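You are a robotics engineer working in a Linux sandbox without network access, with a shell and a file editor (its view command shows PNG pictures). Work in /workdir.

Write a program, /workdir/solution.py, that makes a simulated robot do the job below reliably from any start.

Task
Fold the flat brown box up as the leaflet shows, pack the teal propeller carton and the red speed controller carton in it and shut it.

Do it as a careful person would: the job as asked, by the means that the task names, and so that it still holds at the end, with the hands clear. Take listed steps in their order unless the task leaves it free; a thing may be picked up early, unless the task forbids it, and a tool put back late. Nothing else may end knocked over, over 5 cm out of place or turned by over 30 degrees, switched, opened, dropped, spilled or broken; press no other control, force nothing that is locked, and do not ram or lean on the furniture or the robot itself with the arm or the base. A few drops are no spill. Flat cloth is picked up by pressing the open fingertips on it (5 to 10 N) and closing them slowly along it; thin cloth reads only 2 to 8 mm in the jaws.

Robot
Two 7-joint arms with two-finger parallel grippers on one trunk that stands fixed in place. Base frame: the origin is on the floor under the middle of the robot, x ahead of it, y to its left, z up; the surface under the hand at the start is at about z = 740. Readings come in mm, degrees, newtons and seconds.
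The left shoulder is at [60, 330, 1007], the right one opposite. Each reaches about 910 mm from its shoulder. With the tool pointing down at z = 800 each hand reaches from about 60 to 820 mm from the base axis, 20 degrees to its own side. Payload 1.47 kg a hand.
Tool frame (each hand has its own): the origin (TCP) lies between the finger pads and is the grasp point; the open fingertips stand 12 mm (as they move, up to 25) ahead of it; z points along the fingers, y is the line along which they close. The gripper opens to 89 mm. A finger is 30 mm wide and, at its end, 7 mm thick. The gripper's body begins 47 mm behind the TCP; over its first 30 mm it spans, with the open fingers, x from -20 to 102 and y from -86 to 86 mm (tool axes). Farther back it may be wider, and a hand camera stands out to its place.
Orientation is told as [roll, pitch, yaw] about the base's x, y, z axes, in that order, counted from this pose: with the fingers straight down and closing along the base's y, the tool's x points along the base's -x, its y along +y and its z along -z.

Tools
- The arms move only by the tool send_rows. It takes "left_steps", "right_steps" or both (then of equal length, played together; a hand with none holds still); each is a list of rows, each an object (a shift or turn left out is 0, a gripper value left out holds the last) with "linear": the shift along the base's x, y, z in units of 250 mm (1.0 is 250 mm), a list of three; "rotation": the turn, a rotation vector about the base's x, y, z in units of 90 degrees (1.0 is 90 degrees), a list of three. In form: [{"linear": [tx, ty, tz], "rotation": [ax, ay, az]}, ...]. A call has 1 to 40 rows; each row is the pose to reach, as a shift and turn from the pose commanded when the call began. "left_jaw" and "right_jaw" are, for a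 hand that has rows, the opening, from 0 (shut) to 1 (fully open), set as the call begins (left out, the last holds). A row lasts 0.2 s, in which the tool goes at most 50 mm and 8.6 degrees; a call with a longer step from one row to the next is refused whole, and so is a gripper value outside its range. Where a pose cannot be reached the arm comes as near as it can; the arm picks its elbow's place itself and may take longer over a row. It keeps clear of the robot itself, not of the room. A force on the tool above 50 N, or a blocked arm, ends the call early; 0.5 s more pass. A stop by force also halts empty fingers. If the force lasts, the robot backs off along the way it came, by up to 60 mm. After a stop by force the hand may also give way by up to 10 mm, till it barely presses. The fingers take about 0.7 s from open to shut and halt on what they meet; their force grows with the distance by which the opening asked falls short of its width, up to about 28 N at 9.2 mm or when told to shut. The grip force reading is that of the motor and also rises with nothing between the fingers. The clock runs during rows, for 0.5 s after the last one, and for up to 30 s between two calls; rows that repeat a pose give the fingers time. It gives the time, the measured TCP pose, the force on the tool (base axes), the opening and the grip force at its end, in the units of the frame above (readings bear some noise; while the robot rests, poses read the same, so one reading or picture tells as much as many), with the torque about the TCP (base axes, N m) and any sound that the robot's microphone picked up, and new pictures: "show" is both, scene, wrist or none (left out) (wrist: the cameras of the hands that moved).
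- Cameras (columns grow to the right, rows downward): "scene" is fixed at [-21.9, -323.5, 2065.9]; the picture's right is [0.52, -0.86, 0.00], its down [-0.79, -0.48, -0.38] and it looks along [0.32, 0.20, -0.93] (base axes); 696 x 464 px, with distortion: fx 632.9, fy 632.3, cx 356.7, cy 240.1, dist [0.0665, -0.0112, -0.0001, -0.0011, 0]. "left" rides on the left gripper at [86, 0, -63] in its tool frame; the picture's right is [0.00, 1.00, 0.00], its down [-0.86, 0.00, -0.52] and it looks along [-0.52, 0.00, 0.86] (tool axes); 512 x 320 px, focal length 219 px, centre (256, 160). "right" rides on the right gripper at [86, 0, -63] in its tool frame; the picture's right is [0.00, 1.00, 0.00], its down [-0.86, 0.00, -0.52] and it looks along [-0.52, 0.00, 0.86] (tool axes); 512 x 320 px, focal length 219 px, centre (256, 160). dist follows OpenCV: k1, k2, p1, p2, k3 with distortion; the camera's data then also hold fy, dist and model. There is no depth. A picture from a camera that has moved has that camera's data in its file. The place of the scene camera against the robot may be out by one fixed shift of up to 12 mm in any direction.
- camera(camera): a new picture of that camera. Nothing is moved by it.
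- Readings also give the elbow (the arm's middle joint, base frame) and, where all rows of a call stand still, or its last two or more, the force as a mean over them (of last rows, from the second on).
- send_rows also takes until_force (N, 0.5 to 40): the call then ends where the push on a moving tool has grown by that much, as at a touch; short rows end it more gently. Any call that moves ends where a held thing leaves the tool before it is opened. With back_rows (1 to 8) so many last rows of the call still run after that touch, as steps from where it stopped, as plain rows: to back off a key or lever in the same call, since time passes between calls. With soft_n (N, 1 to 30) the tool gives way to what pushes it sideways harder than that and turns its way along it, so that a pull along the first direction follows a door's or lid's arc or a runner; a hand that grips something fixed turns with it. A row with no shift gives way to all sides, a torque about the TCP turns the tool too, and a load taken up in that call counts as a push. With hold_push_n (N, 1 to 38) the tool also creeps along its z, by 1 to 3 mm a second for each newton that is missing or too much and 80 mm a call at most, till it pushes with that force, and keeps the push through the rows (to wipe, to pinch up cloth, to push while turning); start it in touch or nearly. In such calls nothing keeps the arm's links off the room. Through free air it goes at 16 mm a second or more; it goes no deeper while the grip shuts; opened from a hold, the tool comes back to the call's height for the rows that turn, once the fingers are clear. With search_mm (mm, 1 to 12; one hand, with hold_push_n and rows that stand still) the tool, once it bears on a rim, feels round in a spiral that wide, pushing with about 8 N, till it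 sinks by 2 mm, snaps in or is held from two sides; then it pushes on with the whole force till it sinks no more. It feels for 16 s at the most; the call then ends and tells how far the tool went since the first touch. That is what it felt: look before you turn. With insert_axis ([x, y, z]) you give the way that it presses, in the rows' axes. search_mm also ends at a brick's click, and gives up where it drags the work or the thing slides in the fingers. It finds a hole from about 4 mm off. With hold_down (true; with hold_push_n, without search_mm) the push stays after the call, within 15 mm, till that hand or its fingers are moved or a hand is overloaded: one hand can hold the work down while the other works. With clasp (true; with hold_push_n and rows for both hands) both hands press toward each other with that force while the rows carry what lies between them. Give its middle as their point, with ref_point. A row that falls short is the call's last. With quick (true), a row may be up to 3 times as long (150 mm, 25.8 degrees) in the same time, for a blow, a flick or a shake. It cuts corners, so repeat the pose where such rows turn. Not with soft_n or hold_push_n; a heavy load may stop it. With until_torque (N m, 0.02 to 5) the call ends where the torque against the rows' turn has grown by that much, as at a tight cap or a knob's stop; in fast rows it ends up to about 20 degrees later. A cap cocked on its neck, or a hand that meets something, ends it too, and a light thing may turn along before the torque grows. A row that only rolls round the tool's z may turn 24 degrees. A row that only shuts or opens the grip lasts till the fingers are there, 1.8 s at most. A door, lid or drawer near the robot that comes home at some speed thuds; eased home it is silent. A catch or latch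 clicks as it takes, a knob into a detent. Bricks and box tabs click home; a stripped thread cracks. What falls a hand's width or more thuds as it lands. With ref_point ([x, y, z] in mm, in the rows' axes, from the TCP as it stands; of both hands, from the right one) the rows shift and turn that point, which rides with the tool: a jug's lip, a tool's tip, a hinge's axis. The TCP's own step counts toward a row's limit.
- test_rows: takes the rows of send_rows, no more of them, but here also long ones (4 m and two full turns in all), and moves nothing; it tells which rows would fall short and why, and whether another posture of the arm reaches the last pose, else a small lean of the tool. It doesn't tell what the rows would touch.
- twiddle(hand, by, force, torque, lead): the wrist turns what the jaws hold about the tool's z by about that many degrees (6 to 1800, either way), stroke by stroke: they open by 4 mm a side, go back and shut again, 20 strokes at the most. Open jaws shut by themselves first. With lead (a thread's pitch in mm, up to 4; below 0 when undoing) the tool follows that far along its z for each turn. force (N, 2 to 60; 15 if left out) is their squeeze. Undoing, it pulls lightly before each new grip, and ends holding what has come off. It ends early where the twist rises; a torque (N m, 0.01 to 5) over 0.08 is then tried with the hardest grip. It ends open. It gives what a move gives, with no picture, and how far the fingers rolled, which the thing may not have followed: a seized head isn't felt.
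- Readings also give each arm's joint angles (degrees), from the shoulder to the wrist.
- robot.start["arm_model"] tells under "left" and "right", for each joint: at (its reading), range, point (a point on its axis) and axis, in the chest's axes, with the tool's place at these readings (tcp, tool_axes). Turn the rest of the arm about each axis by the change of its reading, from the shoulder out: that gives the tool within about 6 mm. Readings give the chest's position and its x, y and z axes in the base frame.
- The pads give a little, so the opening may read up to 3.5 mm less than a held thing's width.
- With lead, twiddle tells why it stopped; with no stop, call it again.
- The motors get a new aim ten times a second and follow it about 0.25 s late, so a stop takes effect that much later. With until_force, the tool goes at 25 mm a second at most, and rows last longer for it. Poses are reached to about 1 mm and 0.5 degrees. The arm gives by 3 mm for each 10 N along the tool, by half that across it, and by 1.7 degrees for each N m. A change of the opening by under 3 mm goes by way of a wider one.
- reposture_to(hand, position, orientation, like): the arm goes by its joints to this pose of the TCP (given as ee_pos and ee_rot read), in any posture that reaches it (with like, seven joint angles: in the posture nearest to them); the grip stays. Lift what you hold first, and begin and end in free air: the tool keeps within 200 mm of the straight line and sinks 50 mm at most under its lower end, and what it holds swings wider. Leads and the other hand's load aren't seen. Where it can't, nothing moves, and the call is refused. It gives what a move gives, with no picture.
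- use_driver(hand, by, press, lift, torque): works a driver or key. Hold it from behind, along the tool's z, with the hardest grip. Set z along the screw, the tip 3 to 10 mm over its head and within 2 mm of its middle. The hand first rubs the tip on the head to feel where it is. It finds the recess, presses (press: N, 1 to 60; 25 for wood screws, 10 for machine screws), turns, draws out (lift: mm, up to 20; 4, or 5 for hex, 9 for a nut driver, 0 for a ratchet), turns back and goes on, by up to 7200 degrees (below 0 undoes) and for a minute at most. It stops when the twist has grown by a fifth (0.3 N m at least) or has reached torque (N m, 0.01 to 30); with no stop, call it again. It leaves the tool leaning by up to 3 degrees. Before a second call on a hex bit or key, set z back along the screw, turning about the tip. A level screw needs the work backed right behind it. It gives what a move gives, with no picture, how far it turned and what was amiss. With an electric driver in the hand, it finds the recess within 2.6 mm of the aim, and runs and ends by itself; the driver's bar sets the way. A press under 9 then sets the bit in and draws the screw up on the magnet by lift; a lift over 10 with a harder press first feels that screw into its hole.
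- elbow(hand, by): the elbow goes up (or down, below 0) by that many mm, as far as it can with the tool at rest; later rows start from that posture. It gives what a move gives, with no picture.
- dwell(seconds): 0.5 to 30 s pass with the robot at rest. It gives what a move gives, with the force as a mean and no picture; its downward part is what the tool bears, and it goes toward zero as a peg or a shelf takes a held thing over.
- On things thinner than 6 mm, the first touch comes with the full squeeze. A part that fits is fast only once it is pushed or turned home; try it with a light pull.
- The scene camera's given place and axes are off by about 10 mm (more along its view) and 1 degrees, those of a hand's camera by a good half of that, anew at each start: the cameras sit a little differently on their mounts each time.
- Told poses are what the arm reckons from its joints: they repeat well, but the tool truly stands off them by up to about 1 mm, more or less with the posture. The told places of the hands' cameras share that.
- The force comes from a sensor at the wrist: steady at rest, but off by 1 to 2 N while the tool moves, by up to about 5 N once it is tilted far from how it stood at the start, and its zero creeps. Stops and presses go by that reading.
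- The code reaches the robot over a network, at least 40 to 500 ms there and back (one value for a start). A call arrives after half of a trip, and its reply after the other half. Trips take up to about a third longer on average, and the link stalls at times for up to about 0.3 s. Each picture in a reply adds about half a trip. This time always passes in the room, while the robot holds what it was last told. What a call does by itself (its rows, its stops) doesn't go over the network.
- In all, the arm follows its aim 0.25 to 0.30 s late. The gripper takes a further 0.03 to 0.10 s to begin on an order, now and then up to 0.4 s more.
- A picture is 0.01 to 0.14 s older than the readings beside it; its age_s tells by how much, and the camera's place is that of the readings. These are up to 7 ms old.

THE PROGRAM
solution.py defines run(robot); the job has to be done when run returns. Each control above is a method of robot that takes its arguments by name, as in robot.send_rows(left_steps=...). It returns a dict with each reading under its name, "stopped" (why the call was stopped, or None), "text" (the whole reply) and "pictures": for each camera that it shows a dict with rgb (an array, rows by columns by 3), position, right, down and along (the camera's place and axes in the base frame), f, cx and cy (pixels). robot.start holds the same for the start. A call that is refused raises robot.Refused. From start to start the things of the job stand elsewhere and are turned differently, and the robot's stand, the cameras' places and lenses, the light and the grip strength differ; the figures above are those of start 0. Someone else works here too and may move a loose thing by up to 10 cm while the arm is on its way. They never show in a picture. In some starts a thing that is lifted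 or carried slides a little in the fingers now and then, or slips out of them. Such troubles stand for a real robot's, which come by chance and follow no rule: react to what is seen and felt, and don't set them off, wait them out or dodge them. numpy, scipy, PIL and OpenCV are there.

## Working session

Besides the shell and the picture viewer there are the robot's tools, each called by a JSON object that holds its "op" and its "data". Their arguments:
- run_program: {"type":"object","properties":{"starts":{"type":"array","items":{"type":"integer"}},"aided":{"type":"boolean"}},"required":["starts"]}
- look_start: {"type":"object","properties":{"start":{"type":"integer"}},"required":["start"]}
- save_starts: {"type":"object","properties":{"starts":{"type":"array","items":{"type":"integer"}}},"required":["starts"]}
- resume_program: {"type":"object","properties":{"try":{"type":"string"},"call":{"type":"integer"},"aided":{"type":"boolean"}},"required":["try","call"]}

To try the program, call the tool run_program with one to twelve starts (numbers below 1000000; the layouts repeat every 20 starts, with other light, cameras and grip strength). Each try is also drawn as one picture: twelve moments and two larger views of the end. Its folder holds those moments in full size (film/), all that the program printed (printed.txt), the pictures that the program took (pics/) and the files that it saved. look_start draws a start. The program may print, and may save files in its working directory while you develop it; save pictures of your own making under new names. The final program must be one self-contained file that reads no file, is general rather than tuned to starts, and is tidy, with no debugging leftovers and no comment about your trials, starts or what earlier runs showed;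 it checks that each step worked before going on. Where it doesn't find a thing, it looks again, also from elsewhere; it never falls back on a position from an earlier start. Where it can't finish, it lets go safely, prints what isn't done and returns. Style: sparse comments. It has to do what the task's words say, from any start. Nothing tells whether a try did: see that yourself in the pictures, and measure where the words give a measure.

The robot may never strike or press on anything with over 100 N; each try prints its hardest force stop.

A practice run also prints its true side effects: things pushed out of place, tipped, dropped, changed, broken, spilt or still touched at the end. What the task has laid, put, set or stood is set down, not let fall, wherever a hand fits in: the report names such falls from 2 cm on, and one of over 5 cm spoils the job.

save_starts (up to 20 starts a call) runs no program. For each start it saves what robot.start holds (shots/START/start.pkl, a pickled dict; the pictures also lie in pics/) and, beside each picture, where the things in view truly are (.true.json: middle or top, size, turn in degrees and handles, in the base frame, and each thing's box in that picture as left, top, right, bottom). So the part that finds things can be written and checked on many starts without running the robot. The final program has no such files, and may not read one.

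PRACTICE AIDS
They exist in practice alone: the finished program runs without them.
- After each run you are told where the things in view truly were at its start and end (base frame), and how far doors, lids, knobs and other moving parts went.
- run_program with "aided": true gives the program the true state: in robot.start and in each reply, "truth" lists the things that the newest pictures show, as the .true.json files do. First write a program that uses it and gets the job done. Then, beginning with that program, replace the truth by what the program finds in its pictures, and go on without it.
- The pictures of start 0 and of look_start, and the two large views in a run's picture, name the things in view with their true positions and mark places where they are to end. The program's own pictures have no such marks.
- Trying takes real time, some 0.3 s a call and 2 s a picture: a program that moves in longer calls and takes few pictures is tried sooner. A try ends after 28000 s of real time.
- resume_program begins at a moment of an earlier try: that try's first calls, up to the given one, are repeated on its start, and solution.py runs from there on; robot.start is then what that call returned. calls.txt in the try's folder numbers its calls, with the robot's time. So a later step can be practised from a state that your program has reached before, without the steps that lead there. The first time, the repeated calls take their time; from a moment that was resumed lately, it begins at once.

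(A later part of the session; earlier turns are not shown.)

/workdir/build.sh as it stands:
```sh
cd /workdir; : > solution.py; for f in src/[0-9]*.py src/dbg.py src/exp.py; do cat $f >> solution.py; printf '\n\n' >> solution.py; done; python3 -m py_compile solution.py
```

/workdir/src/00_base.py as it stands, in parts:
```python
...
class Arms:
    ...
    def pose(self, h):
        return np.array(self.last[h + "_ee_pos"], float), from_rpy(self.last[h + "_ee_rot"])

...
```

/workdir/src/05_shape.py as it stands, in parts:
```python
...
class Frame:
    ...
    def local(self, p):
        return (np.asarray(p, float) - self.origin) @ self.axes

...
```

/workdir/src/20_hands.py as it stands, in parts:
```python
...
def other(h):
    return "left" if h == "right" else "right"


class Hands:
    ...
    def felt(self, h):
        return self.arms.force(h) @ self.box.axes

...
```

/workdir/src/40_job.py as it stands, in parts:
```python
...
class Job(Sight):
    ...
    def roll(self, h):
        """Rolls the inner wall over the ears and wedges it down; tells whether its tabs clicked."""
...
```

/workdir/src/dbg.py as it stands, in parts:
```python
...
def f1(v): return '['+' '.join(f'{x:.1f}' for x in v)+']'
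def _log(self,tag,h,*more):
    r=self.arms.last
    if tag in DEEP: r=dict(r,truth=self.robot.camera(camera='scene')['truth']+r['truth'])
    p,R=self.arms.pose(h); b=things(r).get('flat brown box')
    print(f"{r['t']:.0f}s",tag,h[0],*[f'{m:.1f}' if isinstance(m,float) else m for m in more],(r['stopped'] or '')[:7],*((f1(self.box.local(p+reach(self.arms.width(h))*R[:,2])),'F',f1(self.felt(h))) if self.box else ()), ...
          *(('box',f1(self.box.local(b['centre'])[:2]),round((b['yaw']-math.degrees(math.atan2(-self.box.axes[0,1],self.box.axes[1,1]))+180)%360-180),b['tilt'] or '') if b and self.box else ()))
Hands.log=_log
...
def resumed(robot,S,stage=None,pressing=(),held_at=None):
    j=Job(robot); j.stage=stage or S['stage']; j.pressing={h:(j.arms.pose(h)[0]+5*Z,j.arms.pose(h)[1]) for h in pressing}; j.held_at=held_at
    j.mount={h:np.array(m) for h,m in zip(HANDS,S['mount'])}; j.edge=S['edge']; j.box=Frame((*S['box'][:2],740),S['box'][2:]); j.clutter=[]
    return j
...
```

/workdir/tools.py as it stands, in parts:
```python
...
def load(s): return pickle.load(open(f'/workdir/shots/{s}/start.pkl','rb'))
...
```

```bash
cd /workdir && cut -c1-260 runs/058_start24/log.txt | sed -n 1,140p
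```

```text
4s repost r  -406 -298 [0.0 -0.4 0.2] [ -4 -30  27 139   8  49  18] 
8s repost l  413 350 [0.1 0.2 0.0] [ 16 -29   6 142  -6  49  24] 
   see 3 l flat [419.0 160.6 5.6] 32.3 [9.0 23.3] err [7.7 -4.6 -0.9]
   see 3 l flat teal 20.0 [511.3 -217.6] 0.96 err [0.3 -5.6 1.4]
   see 3 l flat red 20.0 [387.0 -300.7] 0.92 err [-4.0 -11.7 1.3]
18s place r [422.46011447  95.         740.        ]  [44.7 -336.7 269.6] F [0.0 0.1 -0.4]  box [-7.7 3.2] 1 
   see 4 l flat [416.6 160.2 5.6] 34.8 [12.1 17.7] err [5.7 -4.3 -0.9]
22s square l 5.8 -65.2 5.6  [48.7 55.3 248.1] F [-0.1 -0.2 -0.2]  box [-5.3 3.4] 1 
29s bench l 0.8  [-150.7 212.2 4.1] F [0.1 -0.2 0.2]  box [-5.3 3.4] 1 
32s shoved l  [-142.4 211.7 8.5] F [0.3 0.1 0.4]  box [0.4 -1.6] 0 
   see 5 l flat [430.3 156.2 -0.3] 37.4 [14.3 19.4] err [6.3 -3.3 -0.9]
37s square l -7.9 -61.2 -0.3  [29.4 63.4 248.7] F [-0.1 -0.5 -0.1]  box [-5.3 2.7] 1 
44s bench l 1.3  [0.3 337.6 0.5] F [-1.7 -0.8 6.1]  box [-5.3 2.7] 1 
48s shoved l  [-0.4 329.1 3.5] F [0.0 0.3 0.5]  box [-5.5 -2.0] 0 
   see 6 l flat [422.9 89.3 -1.2] 40.8 [13.4 19.3] err [6.6 -3.8 -1.0]
54s square l -0.4 5.7 -1.2  [3.8 65.0 248.4] F [-0.2 0.1 -0.1]  box [-5.9 3.6] 1 
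   see 9 r flat [417.1 98.5 0.5] 16.0 [7.3 5.3] err [1.2 5.6 0.8]
   see 9 r flat [416.3 92.3 -0.3] 0.4 [-4.3 1.3 14.2 0.0 0.3 1.0] err [-1.2 -0.7 -0.1]
82s repost r  -339 -298 [0.5 0.7 -0.1] [-14 -14  30 133   8  60  11] 
   see 12 l flat [418.0 98.9 -1.1] 40.5 [17.8 18.3] err [3.6 5.9 -0.9]
   see 12 l flat [418.8 91.9 0.3] 0.5 [-4.6 5.6 1.5 -0.0 0.3 -1.5] err [-0.5 -1.1 0.5]
97s edge l 262.5  [-1.2 230.2 177.6] F [0.2 0.2 0.2]  box [-1.8 1.1] 0 
   see 13 l flat [418.6 91.3 0.3] 41.9 [16.0 20.7] err [-0.7 -1.7 0.6]
109s touch r 4.5  [-0.5 -16.8 4.5] F [-1.8 -1.7 6.0]  box [-1.6 2.7] 0 
113s eased r 2  [-0.0 -16.0 3.3] F [-2.2 -0.8 30.2]  box [-0.6 2.7] 0 
114s hold r  [-0.0 -16.0 3.3] F [-2.2 -1.0 30.2]  box [-0.6 2.7] 0 
   see 14 l flat [419.3 92.3 0.4] 35.6 [15.6 15.3] err [-0.5 -1.7 0.5]
122s bench l 0.7  [125.4 10.1 2.9] F [0.1 0.5 4.2]  box [-1.3 1.7] 0 
125s preload l -11.6 12.5 1  [112.9 10.6 7.0] F [12.4 -0.7 0.2] sR=4 box [-1.3 1.7] 0 
127s arc l 6 12.0  [112.1 10.9 12.1] F [12.1 -0.8 -0.5] sR=10 box [-1.3 1.7] 0 
129s arc l 15 12.0  [109.2 11.3 20.2] F [12.3 -0.4 0.6] sR=20 box [-1.3 1.7] 0 
131s arc l 30 10.4  [103.6 11.2 31.1] F [10.8 0.9 2.4] sR=35 box [-2.3 1.7] 0 
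133s arc l 52 8.8  [91.0 11.2 43.7] F [8.0 1.2 5.3] sR=56 box [-2.3 1.7] 0 
   see 15 l flat [418.6 92.7 0.6] 33.5 [15.1 14.4] err [-0.3 -1.3 0.4]
149s swept l 17.1  [31.9 30.6 23.5] F [6.3 4.7 15.2] sR=150 efR=-40 ebR=-40 box [-1.6 1.3] -1 
153s back l  [105.9 29.4 81.8] F [0.0 0.6 -0.1] sR=81 efR=-25 ebR=-25 box [-1.6 1.3] -1 
159s bench l 1.0 stopped [-124.3 9.6 3.2] F [0.0 1.7 2.6]  box [-1.6 1.3] -1 
162s preload l -6.0 21.3 1  [-121.8 9.3 2.5] F [-21.5 -4.2 5.1]  box [-1.6 1.3] -1 
164s arc l 6 0.1  [-110.6 9.6 12.4] F [-0.4 0.1 0.0]  box [-1.6 1.3] -1 
167s arc l 15 -0.3  [-106.0 9.7 18.5] F [-0.1 0.3 -0.2]  box [-1.6 1.3] -1 
169s arc l 30 -0.5  [-99.1 9.6 28.5] F [0.1 0.1 0.1]  box [-1.6 1.3] -1 
171s arc l 52 -0.3  [-89.2 9.6 38.9] F [-0.2 0.2 0.1]  box [-0.6 1.3] -1 
   see 16 l one side [419.4 92.7 0.8] 35.4 [14.5 15.6] err [-0.2 -2.3 0.6]
185s swept l 0.3  [-26.8 29.8 16.8] F [0.0 0.1 0.1]  box [-1.3 2.3] -1 
188s back l  [-107.3 29.8 81.2] F [0.4 0.1 -0.2]  box [-1.3 2.3] -1 
192s bench l 0.8 stopped [-124.6 9.4 3.0] F [-1.9 2.8 5.9]  box [-1.3 2.3] -1 
200s preload l -30.0 0.4 5  [-86.7 9.7 7.5] F [-0.1 0.1 0.4]  box [-1.3 2.3] -1 
202s arc l 6 0.5  [-85.9 9.3 14.2] F [-0.2 0.4 0.0]  box [-1.3 2.3] -1 
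204s arc l 15 0.4  [-81.5 9.3 21.5] F [0.0 0.0 0.2]  box [-1.3 2.3] -1 
207s arc l 30 0.4  [-73.7 9.1 31.9] F [-0.1 0.4 0.0]  box [-1.3 2.3] -1 
209s arc l 52 0.3  [-60.0 9.4 44.2] F [-0.1 0.2 -0.1]  box [-1.3 2.3] -1 
   see 17 l one side [419.5 92.7 0.8] 35.5 [13.7 14.2] err [-0.4 -2.3 0.6]
224s swept l 0.9  [-27.1 29.6 16.3] F [-0.1 0.1 -0.4]  box [-1.4 2.3] -1 
227s back l  [-106.8 29.1 81.5] F [-0.1 -0.2 0.2]  box [-1.4 2.3] -1 
231s bench l 1.4 stopped [-122.4 9.8 3.6] F [-0.6 0.4 3.8]  box [-1.4 2.3] -1 
  ! 235s pry [] stopped in row 2 (right hand): the force on the tool passed its limit at 50 N (the readings are from after the stop); the commanded pose is now the measured one
   see 18 l one side [422.6 92.5 0.3] 38.4 [14.3 16.6] err [-0.3 -1.6 0.6]
256s touch r 4.4  [0.5 -15.7 4.4] F [-1.5 -1.5 6.1]  box [-1.6 1.5] 0 
260s eased r 2  [1.2 -15.4 3.4] F [-1.8 -0.9 30.6]  box [-1.6 2.5] 0 
262s hold r  [1.2 -15.4 3.4] F [-1.8 -1.1 30.7]  box [-1.6 2.5] 0 
   see 19 l one side [423.2 93.1 0.3] 34.7 [13.9 14.9] err [-0.6 -1.9 0.6]
270s bench l 1.2 stopped [-123.2 9.6 3.4] F [-1.0 0.4 3.7]  box [-1.1 1.9] 0 
  ! 273s pry [] stopped in row 3 (right hand): the force on the tool passed its limit at 50 N (the readings are from after the stop); the commanded pose is now the measured one
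Stopped: a side could not be folded up. Not done: raise the sides, turn the ears in, raise and lock the front wall, raise the back wall, fold the lid's wings and flap, pack the cartons, shut the lid.
Traceback (most recent call last):
  File "solution.py", line 1383, in run
    step()
    ~~~~^^
  File "solution.py", line 1099, in sides
    self.fold("left", "a side", (s * SIDE, 10 * e), (s * SIDE, 30 * e), (s, 0), WALL, (0, e), 163, 5)
    ~~~~~~~~~^^^^^^^^^^^^^^^^^^^^^^^^^^^^^^^^^^^^^^^^^^^^^^^^^^^^^^^^^^^^^^^^^^^^^^^^^^^^^^^^^^^^^^^^
  File "solution.py", line 1094, in fold
    raise Unfinished(f"{what} could not be folded up")
<run_path>.Unfinished: a side could not be folded up

edge 268.39493386470554 [(58, '[349.1 -240.0]', '[514.1 275.0]'), (25, '[304.1 360.0]', '[514.1 635.0]'), (25, '[344.1 400.0]', '[514.1 635.0]')]
{}{}
```

```bash
cd /workdir && for d in runs/05[4-8]_*; do e=$(grep -o '^edge [0-9]*' $d/log.txt); b=$(grep 'see .* flat \[' $d/log.txt | tail -1 | cut -d'[' -f2 | cut -d']' -f1); echo "$d $e box $b"; grep -A1 'bench l .* \[-12[0-9]' $d/log.txt | cut -c1-90 | head -4; done; ls runs/058_start24 runs/058_start24/film
```

```text
runs/054_start30 edge 328 box 
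runs/054_start32 edge 221 box 405.7 221.0 1.0
243s bench l 0.8  [-123.6 -9.9 3.0] F [-2.9 -0.2 8.4]  box [1.4 -1.0] 0 
247s preload l -10.5 12.3 1  [-111.5 -10.7 2.8] F [-12.5 3.2 4.1]  box [2.4 -0.9] -1 
runs/054_start33 edge 318 box 484.7 178.5 0.5
195s bench l 0.6  [-124.2 -9.2 2.9] F [-2.3 -2.9 9.9]  box [0.3 0.5] -1 
202s preload l -13.0 12.5 4  [-110.8 -9.5 2.8] F [-12.7 2.3 2.7]  box [2.3 0.5] -1 
runs/054_start46 edge 370 box 465.3 96.3 0.9
232s bench l 0.8  [-124.6 11.0 3.3] F [0.0 0.0 0.4]  box [1.6 -0.3] 0 
236s preload l -11.9 13.0 1  [-111.3 10.9 1.5] F [-13.0 -0.9 3.7]  box [2.6 -0.3] 0 
runs/055_start30 edge 326 box 530.5 285.1 -13.3
runs/055_start34 edge 226 box 397.3 178.1 24.5
runs/055_start36 edge 309 box 473.1 186.7 0.7
182s bench l 0.4  [-125.9 -9.9 2.6] F [-3.2 -3.4 12.0]  box [-0.1 0.7] -1 
185s preload l -10.6 12.7 2  [-113.7 -9.1 2.7] F [-12.8 1.7 4.0]  box [-0.1 0.7] -1 
runs/055_start37 edge 265 box 429.9 94.8 0.5
260s bench l 0.3  [-124.2 10.2 2.6] F [-2.9 3.9 11.0]  box [1.0 -0.8] 0 
265s preload l -9.6 13.0 2  [-112.7 9.8 2.6] F [-12.4 -2.4 3.3]  box [1.0 -0.8] 0 
runs/055_start38 edge 320 box 487.5 175.9 0.7
155s bench l 0.7  [-123.9 -10.3 2.9] F [-1.2 -2.3 6.2]  box [-0.5 0.8] -1 
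159s preload l -9.1 12.6 2  [-113.9 -10.1 2.5] F [-12.1 2.0 4.0]  box [-0.5 0.8] -1 
runs/055_start39 edge 326 box 487.6 168.4 0.6
261s bench l 0.8  [-123.4 -10.5 3.0] F [-0.8 -2.0 7.0]  box [-0.6 -0.6] -1 
268s preload l -11.0 12.6 3  [-112.0 -10.3 2.7] F [-11.9 1.6 2.0]  box [0.4 -0.6] -1 
runs/056_start20 edge 223 box 381.1 162.7 0.9
218s bench l 0.9 stopped [-124.5 -11.7 3.1] F [-0.4 -0.5 1.2]  box [-0.1 -0.3] 0 
224s preload l -9.0 12.4 3  [-112.8 -11.7 2.8] F [-12.3 1.5 1.6]  box [0.9 -0.3] -1 
runs/056_start23 edge 376 box 470.2 185.1 -0.2
252s bench l 0.8  [-124.1 -9.6 4.3] F [0.0 0.1 0.1]  box [-0.2 -0.9] 0 
258s preload l -29.1 1.6 3  [-86.4 -9.6 6.0] F [-1.7 0.4 2.8]  box [-0.2 -0.9] 0 
--
291s bench l 0.8  [-124.1 -10.5 3.6] F [0.1 0.1 -0.1]  box [0.6 -1.0] 0 
runs/056_start24 edge 217 box 394.8 92.4 0.1
165s bench l -1.6  [-123.6 10.2 0.6] F [-0.2 1.4 2.8]  box [-0.8 2.6] 0 
171s preload l -8.5 13.3 3  [-112.7 10.6 -0.0] F [-13.2 0.0 3.4]  box [1.2 1.6] 0 
runs/056_start25 edge 418 box 513.8 139.9 0.4
218s bench l 0.8  [-125.0 -10.1 4.1] F [0.2 -0.7 0.1]  box [1.2 -2.1] 1 
221s preload l -12.4 12.1 1  [-111.6 -10.1 1.5] F [-12.2 0.8 3.7]  box [2.2 -2.1] 0 
runs/056_start30 edge 325 box 493.4 93.1 0.5
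225s bench l 0.9  [-124.7 9.8 3.1] F [-1.1 1.7 5.6]  box [0.6 0.9] 0 
229s preload l -12.6 12.5 2  [-111.7 9.9 3.1] F [-12.9 -1.9 3.9]  box [1.6 0.9] -1 
runs/056_start34 edge 226 box 369.5 174.9 19.4
runs/057_start34  box 405.2 117.9 9.7
runs/058_start20 edge 213 box 386.5 163.2 0.8
213s bench l 0.3  [-123.5 -10.1 2.5] F [-1.4 -2.4 6.6]  box [0.5 0.2] -1 
216s preload l -7.8 12.4 1  [-112.9 -10.1 2.7] F [-12.6 2.7 3.3]  box [0.5 0.2] -1 
runs/058_start24 edge 268 box 418.6 92.7 0.6
159s bench l 1.0 stopped [-124.3 9.6 3.2] F [0.0 1.7 2.6]  box [-1.6 1.3] -1 
162s preload l -6.0 21.3 1  [-121.8 9.3 2.5] F [-21.5 -4.2 5.1]  box [-1.6 1.3] -1 
--
192s bench l 0.8 stopped [-124.6 9.4 3.0] F [-1.9 2.8 5.9]  box [-1.3 2.3] -1 
runs/058_start28 edge 269 box 437.8 189.1 1.7
167s bench l 0.6  [-123.4 -10.5 2.8] F [-2.7 -3.6 11.9]  box [0.1 2.1] 0 
175s preload l -10.7 14.0 4  [-112.1 -10.6 2.7] F [-13.6 2.4 3.3]  box [1.2 1.2] -1 
runs/058_start30 edge 318 box 498.0 93.6 1.0
222s bench l 0.7  [-123.9 10.2 2.9] F [-1.5 1.8 6.8]  box [1.0 1.4] 0 
226s preload l -11.9 13.2 2  [-111.7 9.9 2.8] F [-13.4 -1.3 3.6]  box [2.0 1.4] 0 
runs/058_start34 edge 219 box 402.8 94.5 1.1
216s bench l -0.0  [-125.5 9.1 2.3] F [-3.8 4.2 12.7]  box [-2.7 0.5] -1 
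221s preload l -9.5 13.5 3  [-113.9 8.8 3.2] F [-13.0 -2.3 2.4]  box [-0.7 0.5] -1 
runs/058_start55 edge 269 box 442.3 46.5 1.1
173s bench l 0.3  [-124.1 9.8 2.5] F [-2.0 2.2 7.5]  box [0.7 0.4] 0 
176s preload l -8.9 13.2 1  [-114.1 9.1 2.4] F [-12.5 -0.8 4.9]  box [0.7 0.4] 0 
runs/058_start24:
calls.txt
film
film.png
log.txt
pics
printed.txt
shots.pkl
solution.py

runs/058_start24/film:
00_0s.png
01_22s.png
02_40s.png
03_60s.png
04_76s.png
05_95s.png
06_120s.png
07_147s.png
08_177s.png
09_211s.png
10_251s.png
11_284s.png
```

```bash
cd /workdir && grep -n 'stopped\|!' runs/058_start34/log.txt | cut -c1-200; awk '/^3[4-9][0-9]s|^4[0-3][0-9]s|see (2[3-9]|3[0-2]) |!/' runs/058_start34/log.txt | cut -c1-170
```

```text
11:39s down r 49.2 0.5 stopped [-119.3 -323.1 3.4] F [-0.3 0.0 0.5]  box [-2.8 1.7] -1 
16:64s down r 39.1 0.3 stopped [-210.1 -433.1 3.2] F [-0.2 -0.4 1.2]  box [-2.8 1.7] -1 
94:  ! 391s roll [] stopped in row 3 (left hand): the force on the tool passed its limit at 50 N (the readings are from after the stop); the commanded pose is now the measured one
95:391s wedge r -58.5 18 stopped [-0.3 -43.7 29.0] F [0.5 1.3 2.9] fw=89 box [-1.7 -1.3] 0 
   see 23 l flat [402.8 94.5 1.1] 35.3 [15.3 14.1] err [0.3 -0.5 0.7]
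   see 24 l one side [406.2 95.4 0.2] 28.5 [13.7 12.3] err [0.7 -0.7 0.6]
   see 25 l sides [406.6 95.2 0.3] 28.9 [13.1 10.7] err [0.6 -0.8 0.6]
   see 26 l sides [406.3 95.1 0.2] 26.0 [12.3 10.2] err [0.5 -0.9 0.6]
   see 27 r sides [403.2 92.3 -0.5] 16.1 [9.6 7.0] err [1.2 -1.7 0.0]
   see 28 r sides [404.2 92.8 -0.7] 19.4 [10.4 5.7] err [1.3 -1.2 0.0]
   see 29 r sides [404.1 92.4 -0.7] 20.0 [10.1 6.2] err [1.3 -1.6 -0.0]
   see 30 r sides [403.8 92.2 -0.8] 18.9 [10.6 5.2] err [0.5 -1.8 -0.1]
   see 31 r ears [403.3 92.6 -0.8] 18.2 [9.5 4.4] err [0.6 -1.4 -0.1]
341s bench r 0.4  [0.4 -166.3 2.6] F [-1.6 -1.1 6.3]  box [-1.3 1.3] 0 
345s preload r -11.6 12.6 2  [1.3 -155.5 2.7] F [0.3 -12.8 3.3]  box [-1.3 2.3] 0 
347s arc r 6 12.9  [1.4 -154.9 7.3] F [-0.2 -13.1 0.7] top=2 in=2 box [-1.3 2.3] 0 
349s arc r 15 12.7  [1.4 -152.9 15.1] F [0.4 -12.9 1.4] top=7 in=7 box [-1.3 2.3] 0 
351s arc r 30 14.4  [1.3 -148.0 26.7] F [-0.5 -14.4 4.0] top=14 in=14 box [-1.3 3.3] 0 
353s arc r 65 13.7  [1.5 -123.1 47.9] F [-3.0 -7.8 11.4] top=8 in=62 box [-1.3 3.3] 0 
   see 32 r ears [403.7 95.2 -0.8] 17.1 [7.9 4.5] err [0.8 -0.7 -0.3]
372s carried r  [-0.8 -40.1 83.1] F [-1.1 -1.2 2.3] fw=82 in=46 box [-0.7 0.7] 0 
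374s rest r  [-1.0 -139.1 112.7] F [-0.1 0.1 0.2] fw=39 top=2 in=29 box [-0.7 0.7] 0 
382s roll r -39 66  [-0.6 -38.9 66.2] F [-0.4 -1.9 2.3] efL=103 efR=100 fw=91 top=14 in=62 box [-0.7 0.7] 0 
383s roll r -43 57  [-0.7 -40.5 58.9] F [-0.6 0.8 3.7] efL=94 efR=93 fw=88 in=77 box [-0.7 0.7] 0 
385s roll r -46 49  [-0.5 -43.0 51.0] F [-0.7 0.4 3.9] fw=87 in=93 box [-0.7 0.7] 0 
386s roll r -45 42  [-0.4 -43.1 43.6] F [0.4 0.2 4.2] fw=89 in=105 box [-0.7 0.7] 0 
387s roll r -43 34  [-0.2 -40.7 35.9] F [-0.0 0.3 3.5] efL=91 efR=91 fw=91 in=114 box [-0.7 0.7] 0 
388s roll r -46 24  [0.0 -40.7 30.5] F [-0.9 2.7 10.3] efL=90 top=17 in=118 box [-0.7 0.7] 0 
390s roll r -54 18  [0.1 -42.2 27.3] F [0.2 11.1 11.2] sR=85 top=24 box [-0.7 0.7] 0 
  ! 391s roll [] stopped in row 3 (left hand): the force on the tool passed its limit at 50 N (the readings are from after the stop); the commanded pose is now the measur
391s wedge r -58.5 18 stopped [-0.3 -43.7 29.0] F [0.5 1.3 2.9] fw=89 box [-1.7 -1.3] 0 
394s rolled r []  [-0.2 -41.5 117.0] F [0.2 -0.1 -0.2] sL=86 efR=88 fw=51 top=10 in=68 box [-0.6 -7.3] 0 
408s topped r []  [0.5 -73.9 120.2] F [-0.2 -0.3 -0.1]  box [-1.6 -27.2] 0 
416s roll r -39 66  [-0.3 -38.9 65.2] F [0.1 -0.2 0.3]  box [-2.6 -27.2] 0 
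417s roll r -43 57  [-0.4 -42.9 57.1] F [0.1 -0.1 0.1]  box [-2.6 -27.2] 0 
418s roll r -46 49  [0.5 -46.0 48.8] F [0.0 -0.1 0.2]  box [-2.6 -27.2] 0 
419s roll r -45 42  [0.1 -44.4 41.6] F [0.1 0.0 0.2]  box [-2.6 -27.2] 0 
420s roll r -43 34  [0.4 -42.9 33.6] F [0.1 -0.1 0.2]  box [-2.6 -27.2] 0 
422s roll r -46 24  [-0.1 -46.1 23.2] F [-0.1 -0.0 0.1]  box [-2.6 -27.2] 0 
423s roll r -54 18  [0.4 -54.1 17.9] F [0.0 -0.2 -0.1]  box [-2.6 -27.2] 0 
424s wedge r -62.0 18  [0.1 -61.4 18.0] F [0.0 -0.1 0.0] fw=47 box [-2.6 -27.2] 0 
425s wedge r -70.0 18  [0.2 -70.2 17.6] F [-0.1 0.1 0.0] fw=43 in=64 box [-2.6 -27.2] 0 
426s wedge r -78.0 18  [0.4 -77.8 17.6] F [0.1 -0.1 0.0] fw=40 in=60 box [-2.6 -27.2] 0 
428s wedge r -86.0 18  [-0.3 -85.7 17.5] F [-0.1 0.1 0.0] fw=37 top=8 in=56 box [-2.6 -27.2] 0 
429s wedge r -94.0 18  [0.6 -93.8 17.8] F [-0.2 0.2 -0.1] fw=35 in=51 box [-2.6 -27.2] 0 
430s wedge r -102.0 18  [-0.1 -102.1 17.7] F [-0.1 -0.0 0.3] fw=31 box [-2.6 -27.2] 0 
431s wedge r -110.0 18  [0.5 -109.7 18.0] F [0.2 0.2 0.3]  box [-2.6 -27.2] 0 
432s wedge r -118.0 18  [0.2 -118.0 18.2] F [-0.2 -0.0 0.7] fw=28 top=6 box [-2.6 -27.2] 0 
434s wedge r -126.0 18  [-0.1 -126.0 17.6] F [0.1 -0.1 0.5] fw=26 box [-2.6 -27.2] 0 
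435s wedge r -134.0 18  [0.2 -133.8 18.3] F [0.3 0.4 0.6] fw=24 box [-2.6 -27.2] 0 
436s wedge r -142.0 18  [0.5 -142.2 18.0] F [0.1 0.5 1.1] fw=19 in=53 box [-2.6 -27.2] 0 
437s wedge r -150.0 18  [-0.5 -149.4 18.1] F [-0.5 2.2 -0.4]  box [-2.5 -33.2] 0 
438s wedge r -158.0 18  [0.6 -156.9 18.0] F [0.1 2.6 -0.3]  box [-1.4 -40.2] 0 
```

```bash
cd /workdir && head -3 runs/058_start34/calls.txt | cut -c1-400; grep -n ' 38[0-9]\.\| 39[0-4]\.' runs/058_start34/calls.txt | cut -c1-260; grep -n 'touch l\|eased l\|hold l' runs/058_start34/log.txt; grep -h '  ! .*limit at' runs/0[45]*/log.txt | cut -c1-70 | awk '{print $3,$9,$10}' | sort | uniq -c
```

```text
1 4.0 s reposture_to
2 8.1 s reposture_to
3 9.2 s send_rows
247:247 380.9 s send_rows
248:248 382.2 s send_rows
249:249 383.4 s send_rows
250:250 384.6 s send_rows
251:251 385.8 s send_rows
252:252 387.0 s send_rows
253:253 388.4 s send_rows
254:254 389.6 s send_rows
255:255 390.8 s send_rows
256:256 394.2 s send_rows
257:257 394.9 s send_rows
67:294s touch l 4.4  [-0.6 39.9 4.4] F [-2.7 0.1 9.5]  box [-1.3 1.7] -1 
68:299s eased l 3  [0.0 39.9 3.4] F [0.6 -1.7 32.6]  box [-0.3 1.7] -1 
69:300s hold l  [0.0 39.9 3.4] F [0.7 -1.7 32.7]  box [-0.3 1.7] -1 
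      1 ear (left hand):
      2 let_go (left hand):
      3 pry (right hand):
      2 roll (left hand):
```

```bash
cd /workdir && python3 - <<'E'
import re
s=open('src/dbg.py').read()
s=s.replace("""          *(('box',f1(self.box.local(b['centre'])[:2])""","""          *(('H',f1(self.felt(other(h))),f1(self.box.local(self.arms.pose(other(h))[0]))) if other(h) in self.pressing else ()),
          *(('box',f1(self.box.local(b['centre'])[:2])""")
open('src/dbg.py','w').write(s)
E
cat tmp/state.py; python3 tmp/state.py 058_start34 32; sed -n 238,248p runs/058_start34/calls.txt
```

```text
import sys,re; sys.path.insert(0,'/workdir')
from tools import *
d,i=sys.argv[1],int(sys.argv[2]); S=shots(d); m={}
for sh in S[:i+1]: m[sh['hand']]=sh['mount'].round(2).tolist()
for sh in S[::-1]:
    if not any(m.get(sh['hand'],[0])): m[sh['hand']]=sh['mount'].round(2).tolist()
g=S[i]['guess']; edge=float(re.search(r'\nedge (\S+)',open(f'/workdir/runs/{d}/log.txt').read()).group(1))
print(dict(mount=[m['left'],m['right']],edge=edge,stage=S[i]['stage'],box=[*g[0][:2].round(1).tolist(),*g[1][:2].round(4).tolist()]))
{'mount': [[-3.33, -3.06, -4.08, 0.17, 1.01, -0.39], [1.62, 8.74, -0.98, -0.55, 0.01, 0.21]], 'edge': 219.77675641243252, 'stage': 'ears', 'box': [403.3, 92.6, 0.0138, 0.9999]}
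238 356.3 s send_rows
239 359.5 s send_rows
240 359.5 s camera
241 361.6 s send_rows
242 364.3 s send_rows
243 365.1 s send_rows
244 371.9 s send_rows
245 374.5 s send_rows
246 376.5 s send_rows
247 380.9 s send_rows
248 382.2 s send_rows
```

```bash
cd /workdir && cat > src/exp.py <<'E'
S={'mount': [[-3.33, -3.06, -4.08, 0.17, 1.01, -0.39], [1.62, 8.74, -0.98, -0.55, 0.01, 0.21]], 'edge': 219.77675641243252, 'stage': 'ears', 'box': [403.7, 95.2, 0.0138, 0.9999]}
@quiet
def run(robot):
    j=resumed(robot,S,pressing=['left'],held_at=40); j.jaw['right']=40
    j.log('start','right')
    print(j.roll('right'))
E
bash build.sh
```

```text
(no output)
```

{"op": "resume_program", "data": {"try": "058_start34", "call": 245, "aided": true}}

```text
start 34: the program ran to its end; ended at 409 s after 25 calls; force stops 0; side effects: spares box is still touched; picture: runs/059_start34/film.png
truly, at the start (base frame, mm): flat brown box middle [394.0, 178.0, 741.0], turned 24.0 degrees; teal propeller carton middle [321.0, -86.0, 750.0], turned -62.0 degrees; flat brown box inside top [393.0, 180.0, 743.0], turned 24.0 degrees; red speed controller carton middle [534.0, -105.0, 750.0], turned -101.0 degrees; box leaflet middle [686.0, 23.0, 873.0], turned -93.0 degrees; flat brown box inner wall middle [459.0, 35.0, 741.0], turned to -0.0 degrees (shut 90.0, open 0.0); flat brown box back wall middle [352.0, 270.0, 741.0], turned to -0.0 degrees (shut 90.0, open 0.0); flat brown box right side middle [495.0, 224.0, 741.0], turned to -0.0 degrees (shut 90.0, open 0.0); flat brown box wall top middle [447.0, 60.0, 741.0], turned to -0.0 degrees (shut 90.0, open 0.0); flat brown box right back ear middle [454.0, 315.0, 741.0], turned to 0.0 degrees (shut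 90.0, open 0.0); flat brown box front wall middle [436.0, 86.0, 741.0], turned to -0.0 degrees (shut 90.0, open 0.0); flat brown box left side middle [293.0, 132.0, 741.0], turned to 0.0 degrees (shut 90.0, open 0.0); flat brown box right front ear middle [537.0, 130.0, 741.0], turned to -0.0 degrees (shut 90.0, open 0.0); flat brown box left back ear middle [251.0, 224.0, 741.0], turned to 0.0 degrees (shut 90.0, open 0.0); flat brown box left front ear middle [335.0, 39.0, 741.0], turned to -0.0 degrees (shut 90.0, open 0.0); flat brown box lid middle [313.0, 358.0, 741.0], turned to -0.0 degrees (shut 90.0, open 0.0)
truly, at the end (base frame, mm): flat brown box middle [402.0, 91.0, 741.0], turned -1.0 degrees; teal propeller carton middle [381.0, -294.0, 750.0], turned -62.0 degrees; flat brown box inside top [402.0, 93.0, 743.0], turned -1.0 degrees; red speed controller carton middle [421.0, -175.0, 750.0], turned -100.0 degrees; flat brown box back wall middle [404.0, 192.0, 742.0], turned to 0.5 degrees (shut 90.0, open 0.0); flat brown box left back ear middle [344.0, 164.0, 766.0], turned to 92.7 degrees (shut 90.0, open 0.0); flat brown box right back ear middle [463.0, 161.0, 766.0], turned to 94.1 degrees (shut 90.0, open 0.0); flat brown box wall top middle [401.0, 17.0, 791.0], turned to 79.9 degrees (shut 90.0, open 0.0); flat brown box left side middle [315.0, 92.0, 766.0], turned to 88.7 degrees (shut 90.0, open 0.0); flat brown box right side middle [489.0, 89.0, 766.0], turned to 88.7 degrees (shut 90.0, open 0.0); flat brown box inner wall middle [401.0, 21.0, 768.0], turned to 99.2 degrees (shut 90.0, open 0.0); flat brown box front wall middle [401.0, 14.0, 766.0], turned to 89.5 degrees (shut 90.0, open 0.0); flat brown box right front ear middle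 [459.0, 16.0, 767.0], turned to 89.6 degrees (shut 90.0, open 0.0); flat brown box left front ear middle [343.0, 18.0, 767.0], turned to 89.6 degrees (shut 90.0, open 0.0); flat brown box lid middle [406.0, 288.0, 742.0], turned to -0.5 degrees (shut 90.0, open 0.0); flat brown box left lid wing middle [305.0, 293.0, 742.0], turned to 0.0 degrees (shut 90.0, open 0.0)
truly, parts that move: flat brown box inner wall turns from 90 (shut) to 0 (open) degrees: -0 at the start, -0 to 124.2 on the way, 99.2 at the end; flat brown box back wall turns from 90 (shut) to 0 (open) degrees: -0 at the start, -0 to 0.5 on the way, 0.5 at the end; flat brown box right side turns from 90 (shut) to 0 (open) degrees: -0 at the start, -0 to 160 on the way, 88.7 at the end; flat brown box wall top turns from 90 (shut) to 0 (open) degrees: -0 at the start, -0 to 80.9 on the way, 79.9 at the end; flat brown box right back ear turns from 90 (shut) to 0 (open) degrees: 0 at the start, -74.2 to 172 on the way, 94.1 at the end; flat brown box front wall turns from 90 (shut) to 0 (open) degrees: -0 at the start, -0.2 to 91.3 on the way, 89.5 at the end; flat brown box left side turns from 90 (shut) to 0 (open) degrees: 0 at the start, 0 to 160.4 on the way, 88.7 at the end; flat brown box right front ear turns from 90 (shut) to 0 (open) degrees: -0 at the start, -74.2 to 172 on the way, 89.6 at the end
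```

```bash
cd /workdir && cut -c1-200 runs/$(ls runs | tail -1)/log.txt
```

```text
374s start r  [-1.0 -139.0 112.9] F [-0.1 0.1 0.2] sL=84 sR=83 efL=93 efR=93 ebL=93 ebR=94 fw=39 top=2 in=29 H [0.3 1.5 31.1] [-1.0 51.1 24.5] box [-0.7 0.8] 0 
382s roll r -39 66  [0.4 -40.2 67.2] F [0.0 -2.2 2.7] efL=101 efR=99 fw=91 top=14 in=61 H [-0.0 1.2 30.7] [-1.0 51.0 24.4] box [-0.7 0.8] 0 
383s roll r -43 57  [0.2 -42.2 59.1] F [-0.2 0.7 3.6] efL=94 efR=93 fw=88 in=77 H [0.2 1.0 30.8] [-1.0 51.0 24.5] box [-0.7 0.8] 0 
385s roll r -46 49  [0.5 -44.2 51.6] F [-0.1 0.5 3.8] fw=86 in=93 H [0.2 1.0 30.7] [-1.0 51.0 24.5] box [-0.7 0.8] 0 
386s roll r -45 42  [0.4 -43.9 44.2] F [1.0 0.6 4.2] fw=89 in=105 H [0.1 1.1 30.8] [-1.0 51.0 24.4] box [-0.7 0.8] 0 
387s roll r -43 34  [0.2 -42.0 36.0] F [0.3 0.3 3.3] efL=90 efR=90 in=116 H [0.2 1.2 30.9] [-1.0 50.9 24.4] box [-0.7 0.8] 0 
388s roll r -46 24  [0.4 -41.4 31.1] F [-0.5 2.9 10.7] top=17 in=120 H [0.3 0.9 30.6] [-1.0 50.9 24.5] box [-0.7 0.8] 0 
390s roll r -54 18  [0.4 -43.0 28.1] F [0.2 11.5 11.8] sR=85 top=24 H [0.5 0.8 30.5] [-1.0 50.9 24.5] box [-0.7 0.8] 0 
391s wedge r -58.4 18  [0.2 -47.5 26.1] F [1.1 13.1 7.2] sL=86 top=30 in=122 H [0.4 -0.9 30.4] [-1.1 49.9 24.5] box [-1.7 -1.2] 0 
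392s wedge r -60.1 15  [0.1 -50.8 23.1] F [0.3 9.7 9.7] sR=87 top=39 in=124 H [-0.5 -0.8 32.7] [-1.1 49.8 24.5] box [-1.7 -1.2] 0 
393s wedge r -65.5 15  [0.1 -55.2 20.9] F [1.9 13.7 4.2] fw=91 top=50 H [-0.6 -1.3 32.9] [-1.0 49.3 24.7] box [-1.7 -1.2] 0 
394s wedge r -65.8 12  [-0.1 -56.5 18.5] F [0.5 10.7 7.2] top=55 in=122 H [-0.4 -1.4 32.6] [-1.0 49.2 24.7] box [-1.7 -1.2] 0 
395s wedge r -69.6 12  [-0.5 -57.8 18.2] F [1.8 16.9 4.8] sL=88 top=57 H [-0.2 -3.4 32.2] [-1.0 48.4 24.5] box [-1.7 -3.2] 0 
396s wedge r -67.6 9  [-0.6 -57.9 15.7] F [0.4 12.3 7.9] in=121 H [-0.0 -3.7 32.0] [-1.0 48.3 24.5] box [-1.7 -3.2] 0 
397s wedge r -70.2 6  [-0.5 -57.9 14.2] F [-0.0 15.4 9.6] top=59 H [1.1 -4.5 31.4] [-1.1 48.2 24.5] box [-1.7 -3.2] 0 
398s wedge r -70.5 3  [-0.4 -58.1 13.0] F [-0.9 15.7 11.5]  H [-1.0 -2.7 34.7] [-1.0 48.1 24.4] box [-1.7 -3.2] 0 
399s wedge r -71.0 0  [-0.3 -58.3 12.7] F [-2.6 12.8 18.0] top=62 in=117 H [-0.7 -2.9 34.6] [-1.0 48.1 24.4] box [-1.7 -3.2] 0 
400s wedge r -76.0 0  [-0.5 -58.7 12.8] F [1.0 22.5 13.8] top=64 in=116 H [0.4 -4.3 33.9] [-1.1 47.3 24.3] box [-1.6 -4.2] 0 
401s wedge r -74.0 -3  [-0.5 -59.0 12.5] F [-2.7 16.1 22.1] top=66 in=114 H [0.7 -4.3 33.3] [-1.0 47.1 24.3] box [-1.6 -4.2] 0 
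402s wedge r -77.0 -5  [-0.3 -58.9 12.3] F [-2.0 20.1 23.9] top=68 in=111 H [0.9 -4.7 33.3] [-1.0 47.0 24.3] box [-1.6 -4.2] 0 
403s wedge r -76.9 -7  [-0.3 -59.2 12.1] F [-2.5 19.0 26.0] top=71 in=109 H [0.8 -4.8 33.2] [-1.0 46.9 24.3] box [-1.6 -4.2] 0 
404s wedge r -78.4 -9  [-0.1 -59.3 11.3] F [-2.3 20.6 28.0] sR=89 top=78 in=102 H [1.0 -5.1 33.1] [-1.0 46.9 24.3] box [-1.6 -4.2] 0 
405s wedge r -79.0 -11  [0.0 -59.4 10.9] F [-3.4 18.7 32.0] top=81 in=99 H [1.2 -5.3 32.7] [-0.9 46.8 24.3] box [-1.6 -4.2] 0 
409s rolled r ['click', 'click']  [-0.0 -40.9 119.8] F [0.0 -0.1 -0.1]  H [0.3 -4.6 33.9] [-0.8 46.8 24.2] box [-1.6 -4.2] 0 
True
{}{}
```

```bash
cd /workdir && cat runs/058_start34/printed.txt | cut -c1-300 | head; grep -h -B3 -A2 '  ! .*limit at' runs/0[45]*/log.txt | cut -c1-150; cat src/05_shape.py
```

```text
367s wedge l -65.1 9  [2.4 -57.2 13.4] F [-0.3 15.1 9.3]  box [2.3 -0.7] 1 
368s wedge l -65.4 6  [2.3 -57.3 12.1] F [-4.9 15.2 16.7] top=62 in=118 box [2.2 -1.7] 1 
369s wedge l -67.7 3  [2.9 -57.8 10.5] F [-10.4 19.3 26.7] top=73 in=107 box [2.2 -1.7] 0 
  ! 370s roll [] stopped in row 2 (left hand): the force on the tool passed its limit at 50 N (the readings
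370s wedge l -68.8 0 stopped [5.2 -59.1 8.3] F [-1.2 1.1 3.7] top=81 in=98 box [3.2 -3.7] 0 
374s rolled l ['click', 'click']  [-0.4 -40.0 120.5] F [0.2 -0.2 0.1]  box [3.2 -7.7] 1 
--
245s swept l 15.1  [28.4 -30.4 17.8] F [5.5 -1.6 14.0] sL=160 efL=-76 ebL=-76 box [1.5 -0.2] 0 
249s back l  [106.1 -30.5 82.7] F [0.1 -0.2 0.0] sL=87 efL=-36 ebL=-36 box [1.5 -0.2] 0 
253s bench l 0.8  [-123.9 -10.0 3.0] F [-1.5 -3.2 8.1]  box [1.5 -0.2] 0 
  ! 260s pry [] stopped in row 2 (right hand): the force on the tool passed its limit at 50 N (the reading
263s preload l -30.6 3.4 6  [-87.4 -10.8 3.7] F [-3.5 -0.7 0.1]  box [27.5 1.2] -1 
265s arc l 6 0.1  [-85.3 -10.5 11.2] F [-0.2 -0.1 -0.1]  box [26.5 1.2] -1 
--
   see 54 r open [466.4 228.3 -1.1] 16.3 [4.2 6.2] err [-2.3 -2.3 -0.2]
879s upright r  [-0.1 75.5 157.7] F [0.4 1.0 0.8] bw=91 lid=8 box [1.6 2.2] 0 1
882s over r  [0.5 50.3 83.3] F [0.8 0.5 2.5] lid=53 box [1.6 2.2] 0 
  ! 884s let_go [] stopped in row 3 (left hand): the force on the tool passed its limit at 50 N (the readings
888s low r  [0.5 50.6 69.0] F [0.3 0.3 2.7] lid=67 box [1.6 1.2] 0 
891s tucked l  [0.1 -75.1 71.4] F [0.8 -1.6 -0.4] flap=102 box [1.6 1.2] 0 
--
408s ear r 9.2  [81.8 41.4 78.4] F [-0.2 0.8 -0.1] sL=86 ebL=95 box [-0.9 -0.3] 0 
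   see 31 r sides [472.8 184.9 -1.2] 26.1 [12.7 11.1] err [-1.1 0.1 -0.5]
419s ear1 r  [-73.9 107.9 15.7] F [-1.4 1.1 -0.3] sR=91 ebR=48 box [-0.8 -0.1] 0 
  ! 424s ear [] stopped in row 3 (left hand): the force on the tool passed its limit at 50 N (the readings are from after the stop); the commanded pos
427s ear r 9.6  [-83.4 40.9 79.4] F [-0.2 0.5 -0.3] sR=80 ebR=93 box [-0.8 0.9] 0 
   see 32 l ears [472.0 183.4 -0.9] 14.7 [6.2 7.0] err [0.9 0.6 -0.3]
--
   see 48 r packed [389.5 165.9 -0.3] 19.4 [7.3 6.9] err [-0.4 0.1 -0.1]
816s upright r  [-0.2 76.1 157.1] F [-1.5 1.3 0.4] bw=90 lid=8 box [0.5 -2.1] 0 
820s over r  [-0.7 51.2 83.6] F [-0.5 0.6 3.0] lid=50 box [0.5 -2.1] 0 
  ! 822s let_go [] stopped in row 3 (left hand): the force on the tool passed its limit at 50 N (the readings are from after the stop); the commanded 
826s low r  [-0.5 50.6 69.9] F [-0.4 -0.2 3.3] in=101 lid=63 box [0.5 -4.1] 0 
829s tucked l  [0.2 -74.6 70.8] F [-0.0 -1.8 -0.1] lid=60 flap=106 box [0.5 -4.1] 0 
--
224s swept l 0.9  [-27.1 29.6 16.3] F [-0.1 0.1 -0.4]  box [-1.4 2.3] -1 
227s back l  [-106.8 29.1 81.5] F [-0.1 -0.2 0.2]  box [-1.4 2.3] -1 
231s bench l 1.4 stopped [-122.4 9.8 3.6] F [-0.6 0.4 3.8]  box [-1.4 2.3] -1 
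  ! 235s pry [] stopped in row 2 (right hand): the force on the tool passed its limit at 50 N (the readings are from after the stop); the commanded po
   see 18 l one side [422.6 92.5 0.3] 38.4 [14.3 16.6] err [-0.3 -1.6 0.6]
256s touch r 4.4  [0.5 -15.7 4.4] F [-1.5 -1.5 6.1]  box [-1.6 1.5] 0 
--
262s hold r  [1.2 -15.4 3.4] F [-1.8 -1.1 30.7]  box [-1.6 2.5] 0 
   see 19 l one side [423.2 93.1 0.3] 34.7 [13.9 14.9] err [-0.6 -1.9 0.6]
270s bench l 1.2 stopped [-123.2 9.6 3.4] F [-1.0 0.4 3.7]  box [-1.1 1.9] 0 
  ! 273s pry [] stopped in row 3 (right hand): the force on the tool passed its limit at 50 N (the readings are from after the stop); the commanded po
Stopped: a side could not be folded up. Not done: raise the sides, turn the ears in, raise and lock the front wall, raise the back wall, fold the lid'
Traceback (most recent call last):
--
387s roll r -43 34  [-0.2 -40.7 35.9] F [-0.0 0.3 3.5] efL=91 efR=91 fw=91 in=114 box [-0.7 0.7] 0 
388s roll r -46 24  [0.0 -40.7 30.5] F [-0.9 2.7 10.3] efL=90 top=17 in=118 box [-0.7 0.7] 0 
390s roll r -54 18  [0.1 -42.2 27.3] F [0.2 11.1 11.2] sR=85 top=24 box [-0.7 0.7] 0 
  ! 391s roll [] stopped in row 3 (left hand): the force on the tool passed its limit at 50 N (the readings are from after the stop); the commanded po
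391s wedge r -58.5 18 stopped [-0.3 -43.7 29.0] F [0.5 1.3 2.9] fw=89 box [-1.7 -1.3] 0 
394s rolled r []  [-0.2 -41.5 117.0] F [0.2 -0.1 -0.2] sL=86 efR=88 fw=51 top=10 in=68 box [-0.6 -7.3] 0 
class Unfinished(Exception):
    pass


# The blank in its own frame (mm): u across, v toward the lid, the origin in the middle of the base.
CARD = 3.0
SIDE, EAR, WALL = 86.5, 73.3, 49.5
FRONT, ROLL, FRONT_END = -76.5, -129.0, -178.0
BACK, LID, FLAP, LID_END = 76.4, 125.5, 268.5, 308.5
WING, WING_DEPTH = 82.0, 41.0
RIM = 52.0
HALF = [(82, -178), (82, -131), (136, -130), (136, 130), (84, 131), (110, 142), (123, 175), (123, 250),
        (82, 268), (65, 308.5)]
OUTLINE = np.array(HALF + [(-u, v) for u, v in HALF[::-1]], float)
CARTONS = {"teal": (90.0, 40.0, 20.0), "red": (58.0, 50.0, 20.0)}


def along(deg):
    return vec(math.cos(math.radians(deg)), math.sin(math.radians(deg)))


def on_lid(total, d=FLAP - LID):
    """Where the point d along the lid is (v, z) when the lid has been pushed round by total degrees."""
    wall = np.interp(total, (0, 30, 100, 180), (0, 25, 88, 90))
    return vec(BACK, CARD / 2) + (LID - BACK) * along(wall) + d * along(total)


class Frame:
    """A frame on the bench; for the box, u points away from the robot and v toward the lid."""

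    def __init__(self, origin, v):
        self.origin = np.array(origin, float)
        v = unit([v[0], v[1], 0])
        u = np.cross(v, Z)
        self.axes = np.column_stack([u if u[0] > 0 else -u, v, Z])

    def point(self, p):
        p = np.asarray(p, float)
        return self.origin + p @ self.axes[:, :p.shape[-1]].T

    def way(self, d):
        return self.axes[:, :len(d)] @ np.asarray(d, float)

    def local(self, p):
        return (np.asarray(p, float) - self.origin) @ self.axes

    def skew(self):
        return math.degrees(math.atan2(self.axes[1, 0], self.axes[0, 0]))


def gap(a, b):
    """The distance between the convex hulls of two sets of points on the bench; below 0 if they overlap."""
    hull = cv2.convexHull((a[:, None, :2] - b[None, :, :2]).reshape(-1, 2).astype(np.float32))
    return -cv2.pointPolygonTest(hull, (0.0, 0.0), True)


class Carton:
    """A carton lying with its length along frame's v; size is length, width, height."""

    def __init__(self, frame, size):
        self.frame, self.size = frame, size

    def corners(self):
        return self.frame.point(np.array([(-1, -1), (1, -1), (1, 1), (-1, 1)]) * (self.size[1] / 2, self.size[0] / 2))

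    def shift_to(self, carton):
        return np.linalg.norm(self.corners()[:, None] - carton.corners()[None], axis=2).min(axis=1).max()
```

View /workdir/runs/058_start24/film/08_177s.png

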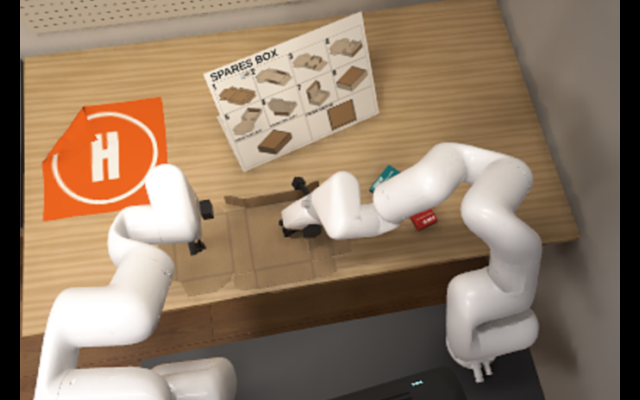

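```bash
cd /workdir && for d in runs/05[0-8]_*; do echo -n "${d#runs/} "; grep '^edge' $d/log.txt | cut -c1-70; echo; done | grep edge; python3 - <<'E'
import json,glob,math
for s in range(20):
    f=glob.glob(f'/workdir/shots/{s}/**/*scene*.true.json',recursive=True)
    if not f: continue
    T=json.load(open(f[0])); T=T if isinstance(T,list) else T.get('things',T)
    for t in T:
        if 'leaflet' in t['name']: print(s,t['centre'],t['size'],t['yaw'])
E
sed -n '/^def clutter/,/^def /p' src/12_marks.py src/10_eyes.py
```

```text
050_start21 edge 268.0 [(58, '[415.0 -215.0]', '[515.0 295.0]')]
050_start26 edge 367.0 [(58, '[400.0 -30.0]', '[510.0 365.0]')]
050_start30 edge 327.0 []
050_start31 edge 224.0 [(58, '[405.0 -85.0]', '[515.0 470.0]')]
054_start30 edge 328.0 [(58, '[380.0 -25.0]', '[510.0 465.0]')]
054_start32 edge 221.0 [(58, '[435.0 -50.0]', '[515.0 275.0]')]
054_start33 edge 318.0 [(58, '[395.0 -190.0]', '[510.0 340.0]')]
054_start46 edge 370.0 [(58, '[395.0 -45.0]', '[510.0 335.0]')]
055_start30 edge 326.0 [(58, '[380.0 -25.0]', '[510.0 465.0]')]
055_start34 edge 226.0 [(58, '[365.0 -235.0]', '[515.0 275.0]'), (25, '[285.0 470.
055_start36 edge 309.0 [(58, '[400.0 -230.0]', '[510.0 315.0]')]
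055_start37 edge 265.0 [(58, '[425.0 -170.0]', '[515.0 355.0]'), (25, '[295.0 475.
055_start38 edge 320.0 [(58, '[405.0 -105.0]', '[510.0 280.0]'), (25, '[295.0 460.
055_start39 edge 326.0 [(58, '[365.0 -215.0]', '[510.0 350.0]')]
056_start20 edge 223.0 [(58, '[355.0 -225.0]', '[515.0 275.0]'), (25, '[285.0 360.
056_start23 edge 376.0 [(58, '[385.0 -80.0]', '[510.0 440.0]')]
056_start24 edge 217.0 [(58, '[400.0 -130.0]', '[515.0 270.0]'), (25, '[355.0 365.
056_start25 edge 418.0 [(58, '[390.0 -200.0]', '[510.0 340.0]')]
056_start30 edge 325.0 [(58, '[385.0 45.0]', '[510.0 460.0]')]
056_start34 edge 226.0 [(58, '[365.0 -235.0]', '[515.0 275.0]'), (25, '[285.0 470.
058_start20 edge 213.81961451240085 [(58, '[366.3 -230.0]', '[516.3 275.0]'), (25,
058_start24 edge 268.39493386470554 [(58, '[349.1 -240.0]', '[514.1 275.0]'), (25,
058_start28 edge 269.1318227103341 [(58, '[406.3 -170.0]', '[521.3 350.0]'), (25, 
058_start30 edge 318.1318849083125 [(58, '[391.8 -20.0]', '[516.8 460.0]')]
058_start34 edge 219.77675641243252 [(58, '[371.9 -235.0]', '[521.9 270.0]'), (25,
058_start55 edge 269.4502410611804 [(58, '[435.6 -220.0]', '[525.6 285.0]'), (25, 
2 [734.0, 176.0, 873.0] [420.0, 193.0, 265.0] -108.0
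14 [686.0, 23.0, 873.0] [420.0, 193.0, 265.0] -93.0
def clutter(pics, edge, table):
    """The big things at the back of the bench, such as the white leaflet: their outlines and the room they need."""
    points = mesh(np.arange(edge + 220, edge + 520, 5), np.arange(-320.0, 640, 5), table)
    white, bright = np.zeros((2, *points.shape[:2]), np.uint8)
    for pic in pics:
        red, yellow, light = (sample(pic, plane, points) for plane in colours(pic))
        white |= (yellow < -0.2) & (np.abs(red) < 0.3) & (light > -0.4)
        bright |= (red > 0.35) & (yellow > 0.1) & (light > -0.6)
    found = []
    for mask, room in ((white, 58), (bright, 25)):
        _, labels, stats, _ = cv2.connectedComponentsWithStats(cv2.morphologyEx(mask, cv2.MORPH_OPEN, np.ones((2, 2))))
        found += [(cv2.convexHull(np.float32(points[labels == k, :2]))[:, 0], room)
                  for k in range(1, len(stats)) if stats[k, cv2.CC_STAT_WIDTH] > 28]
    return found


def paint(pic, name):grep: runs/052_start21/log.txt: No such file or directory
```

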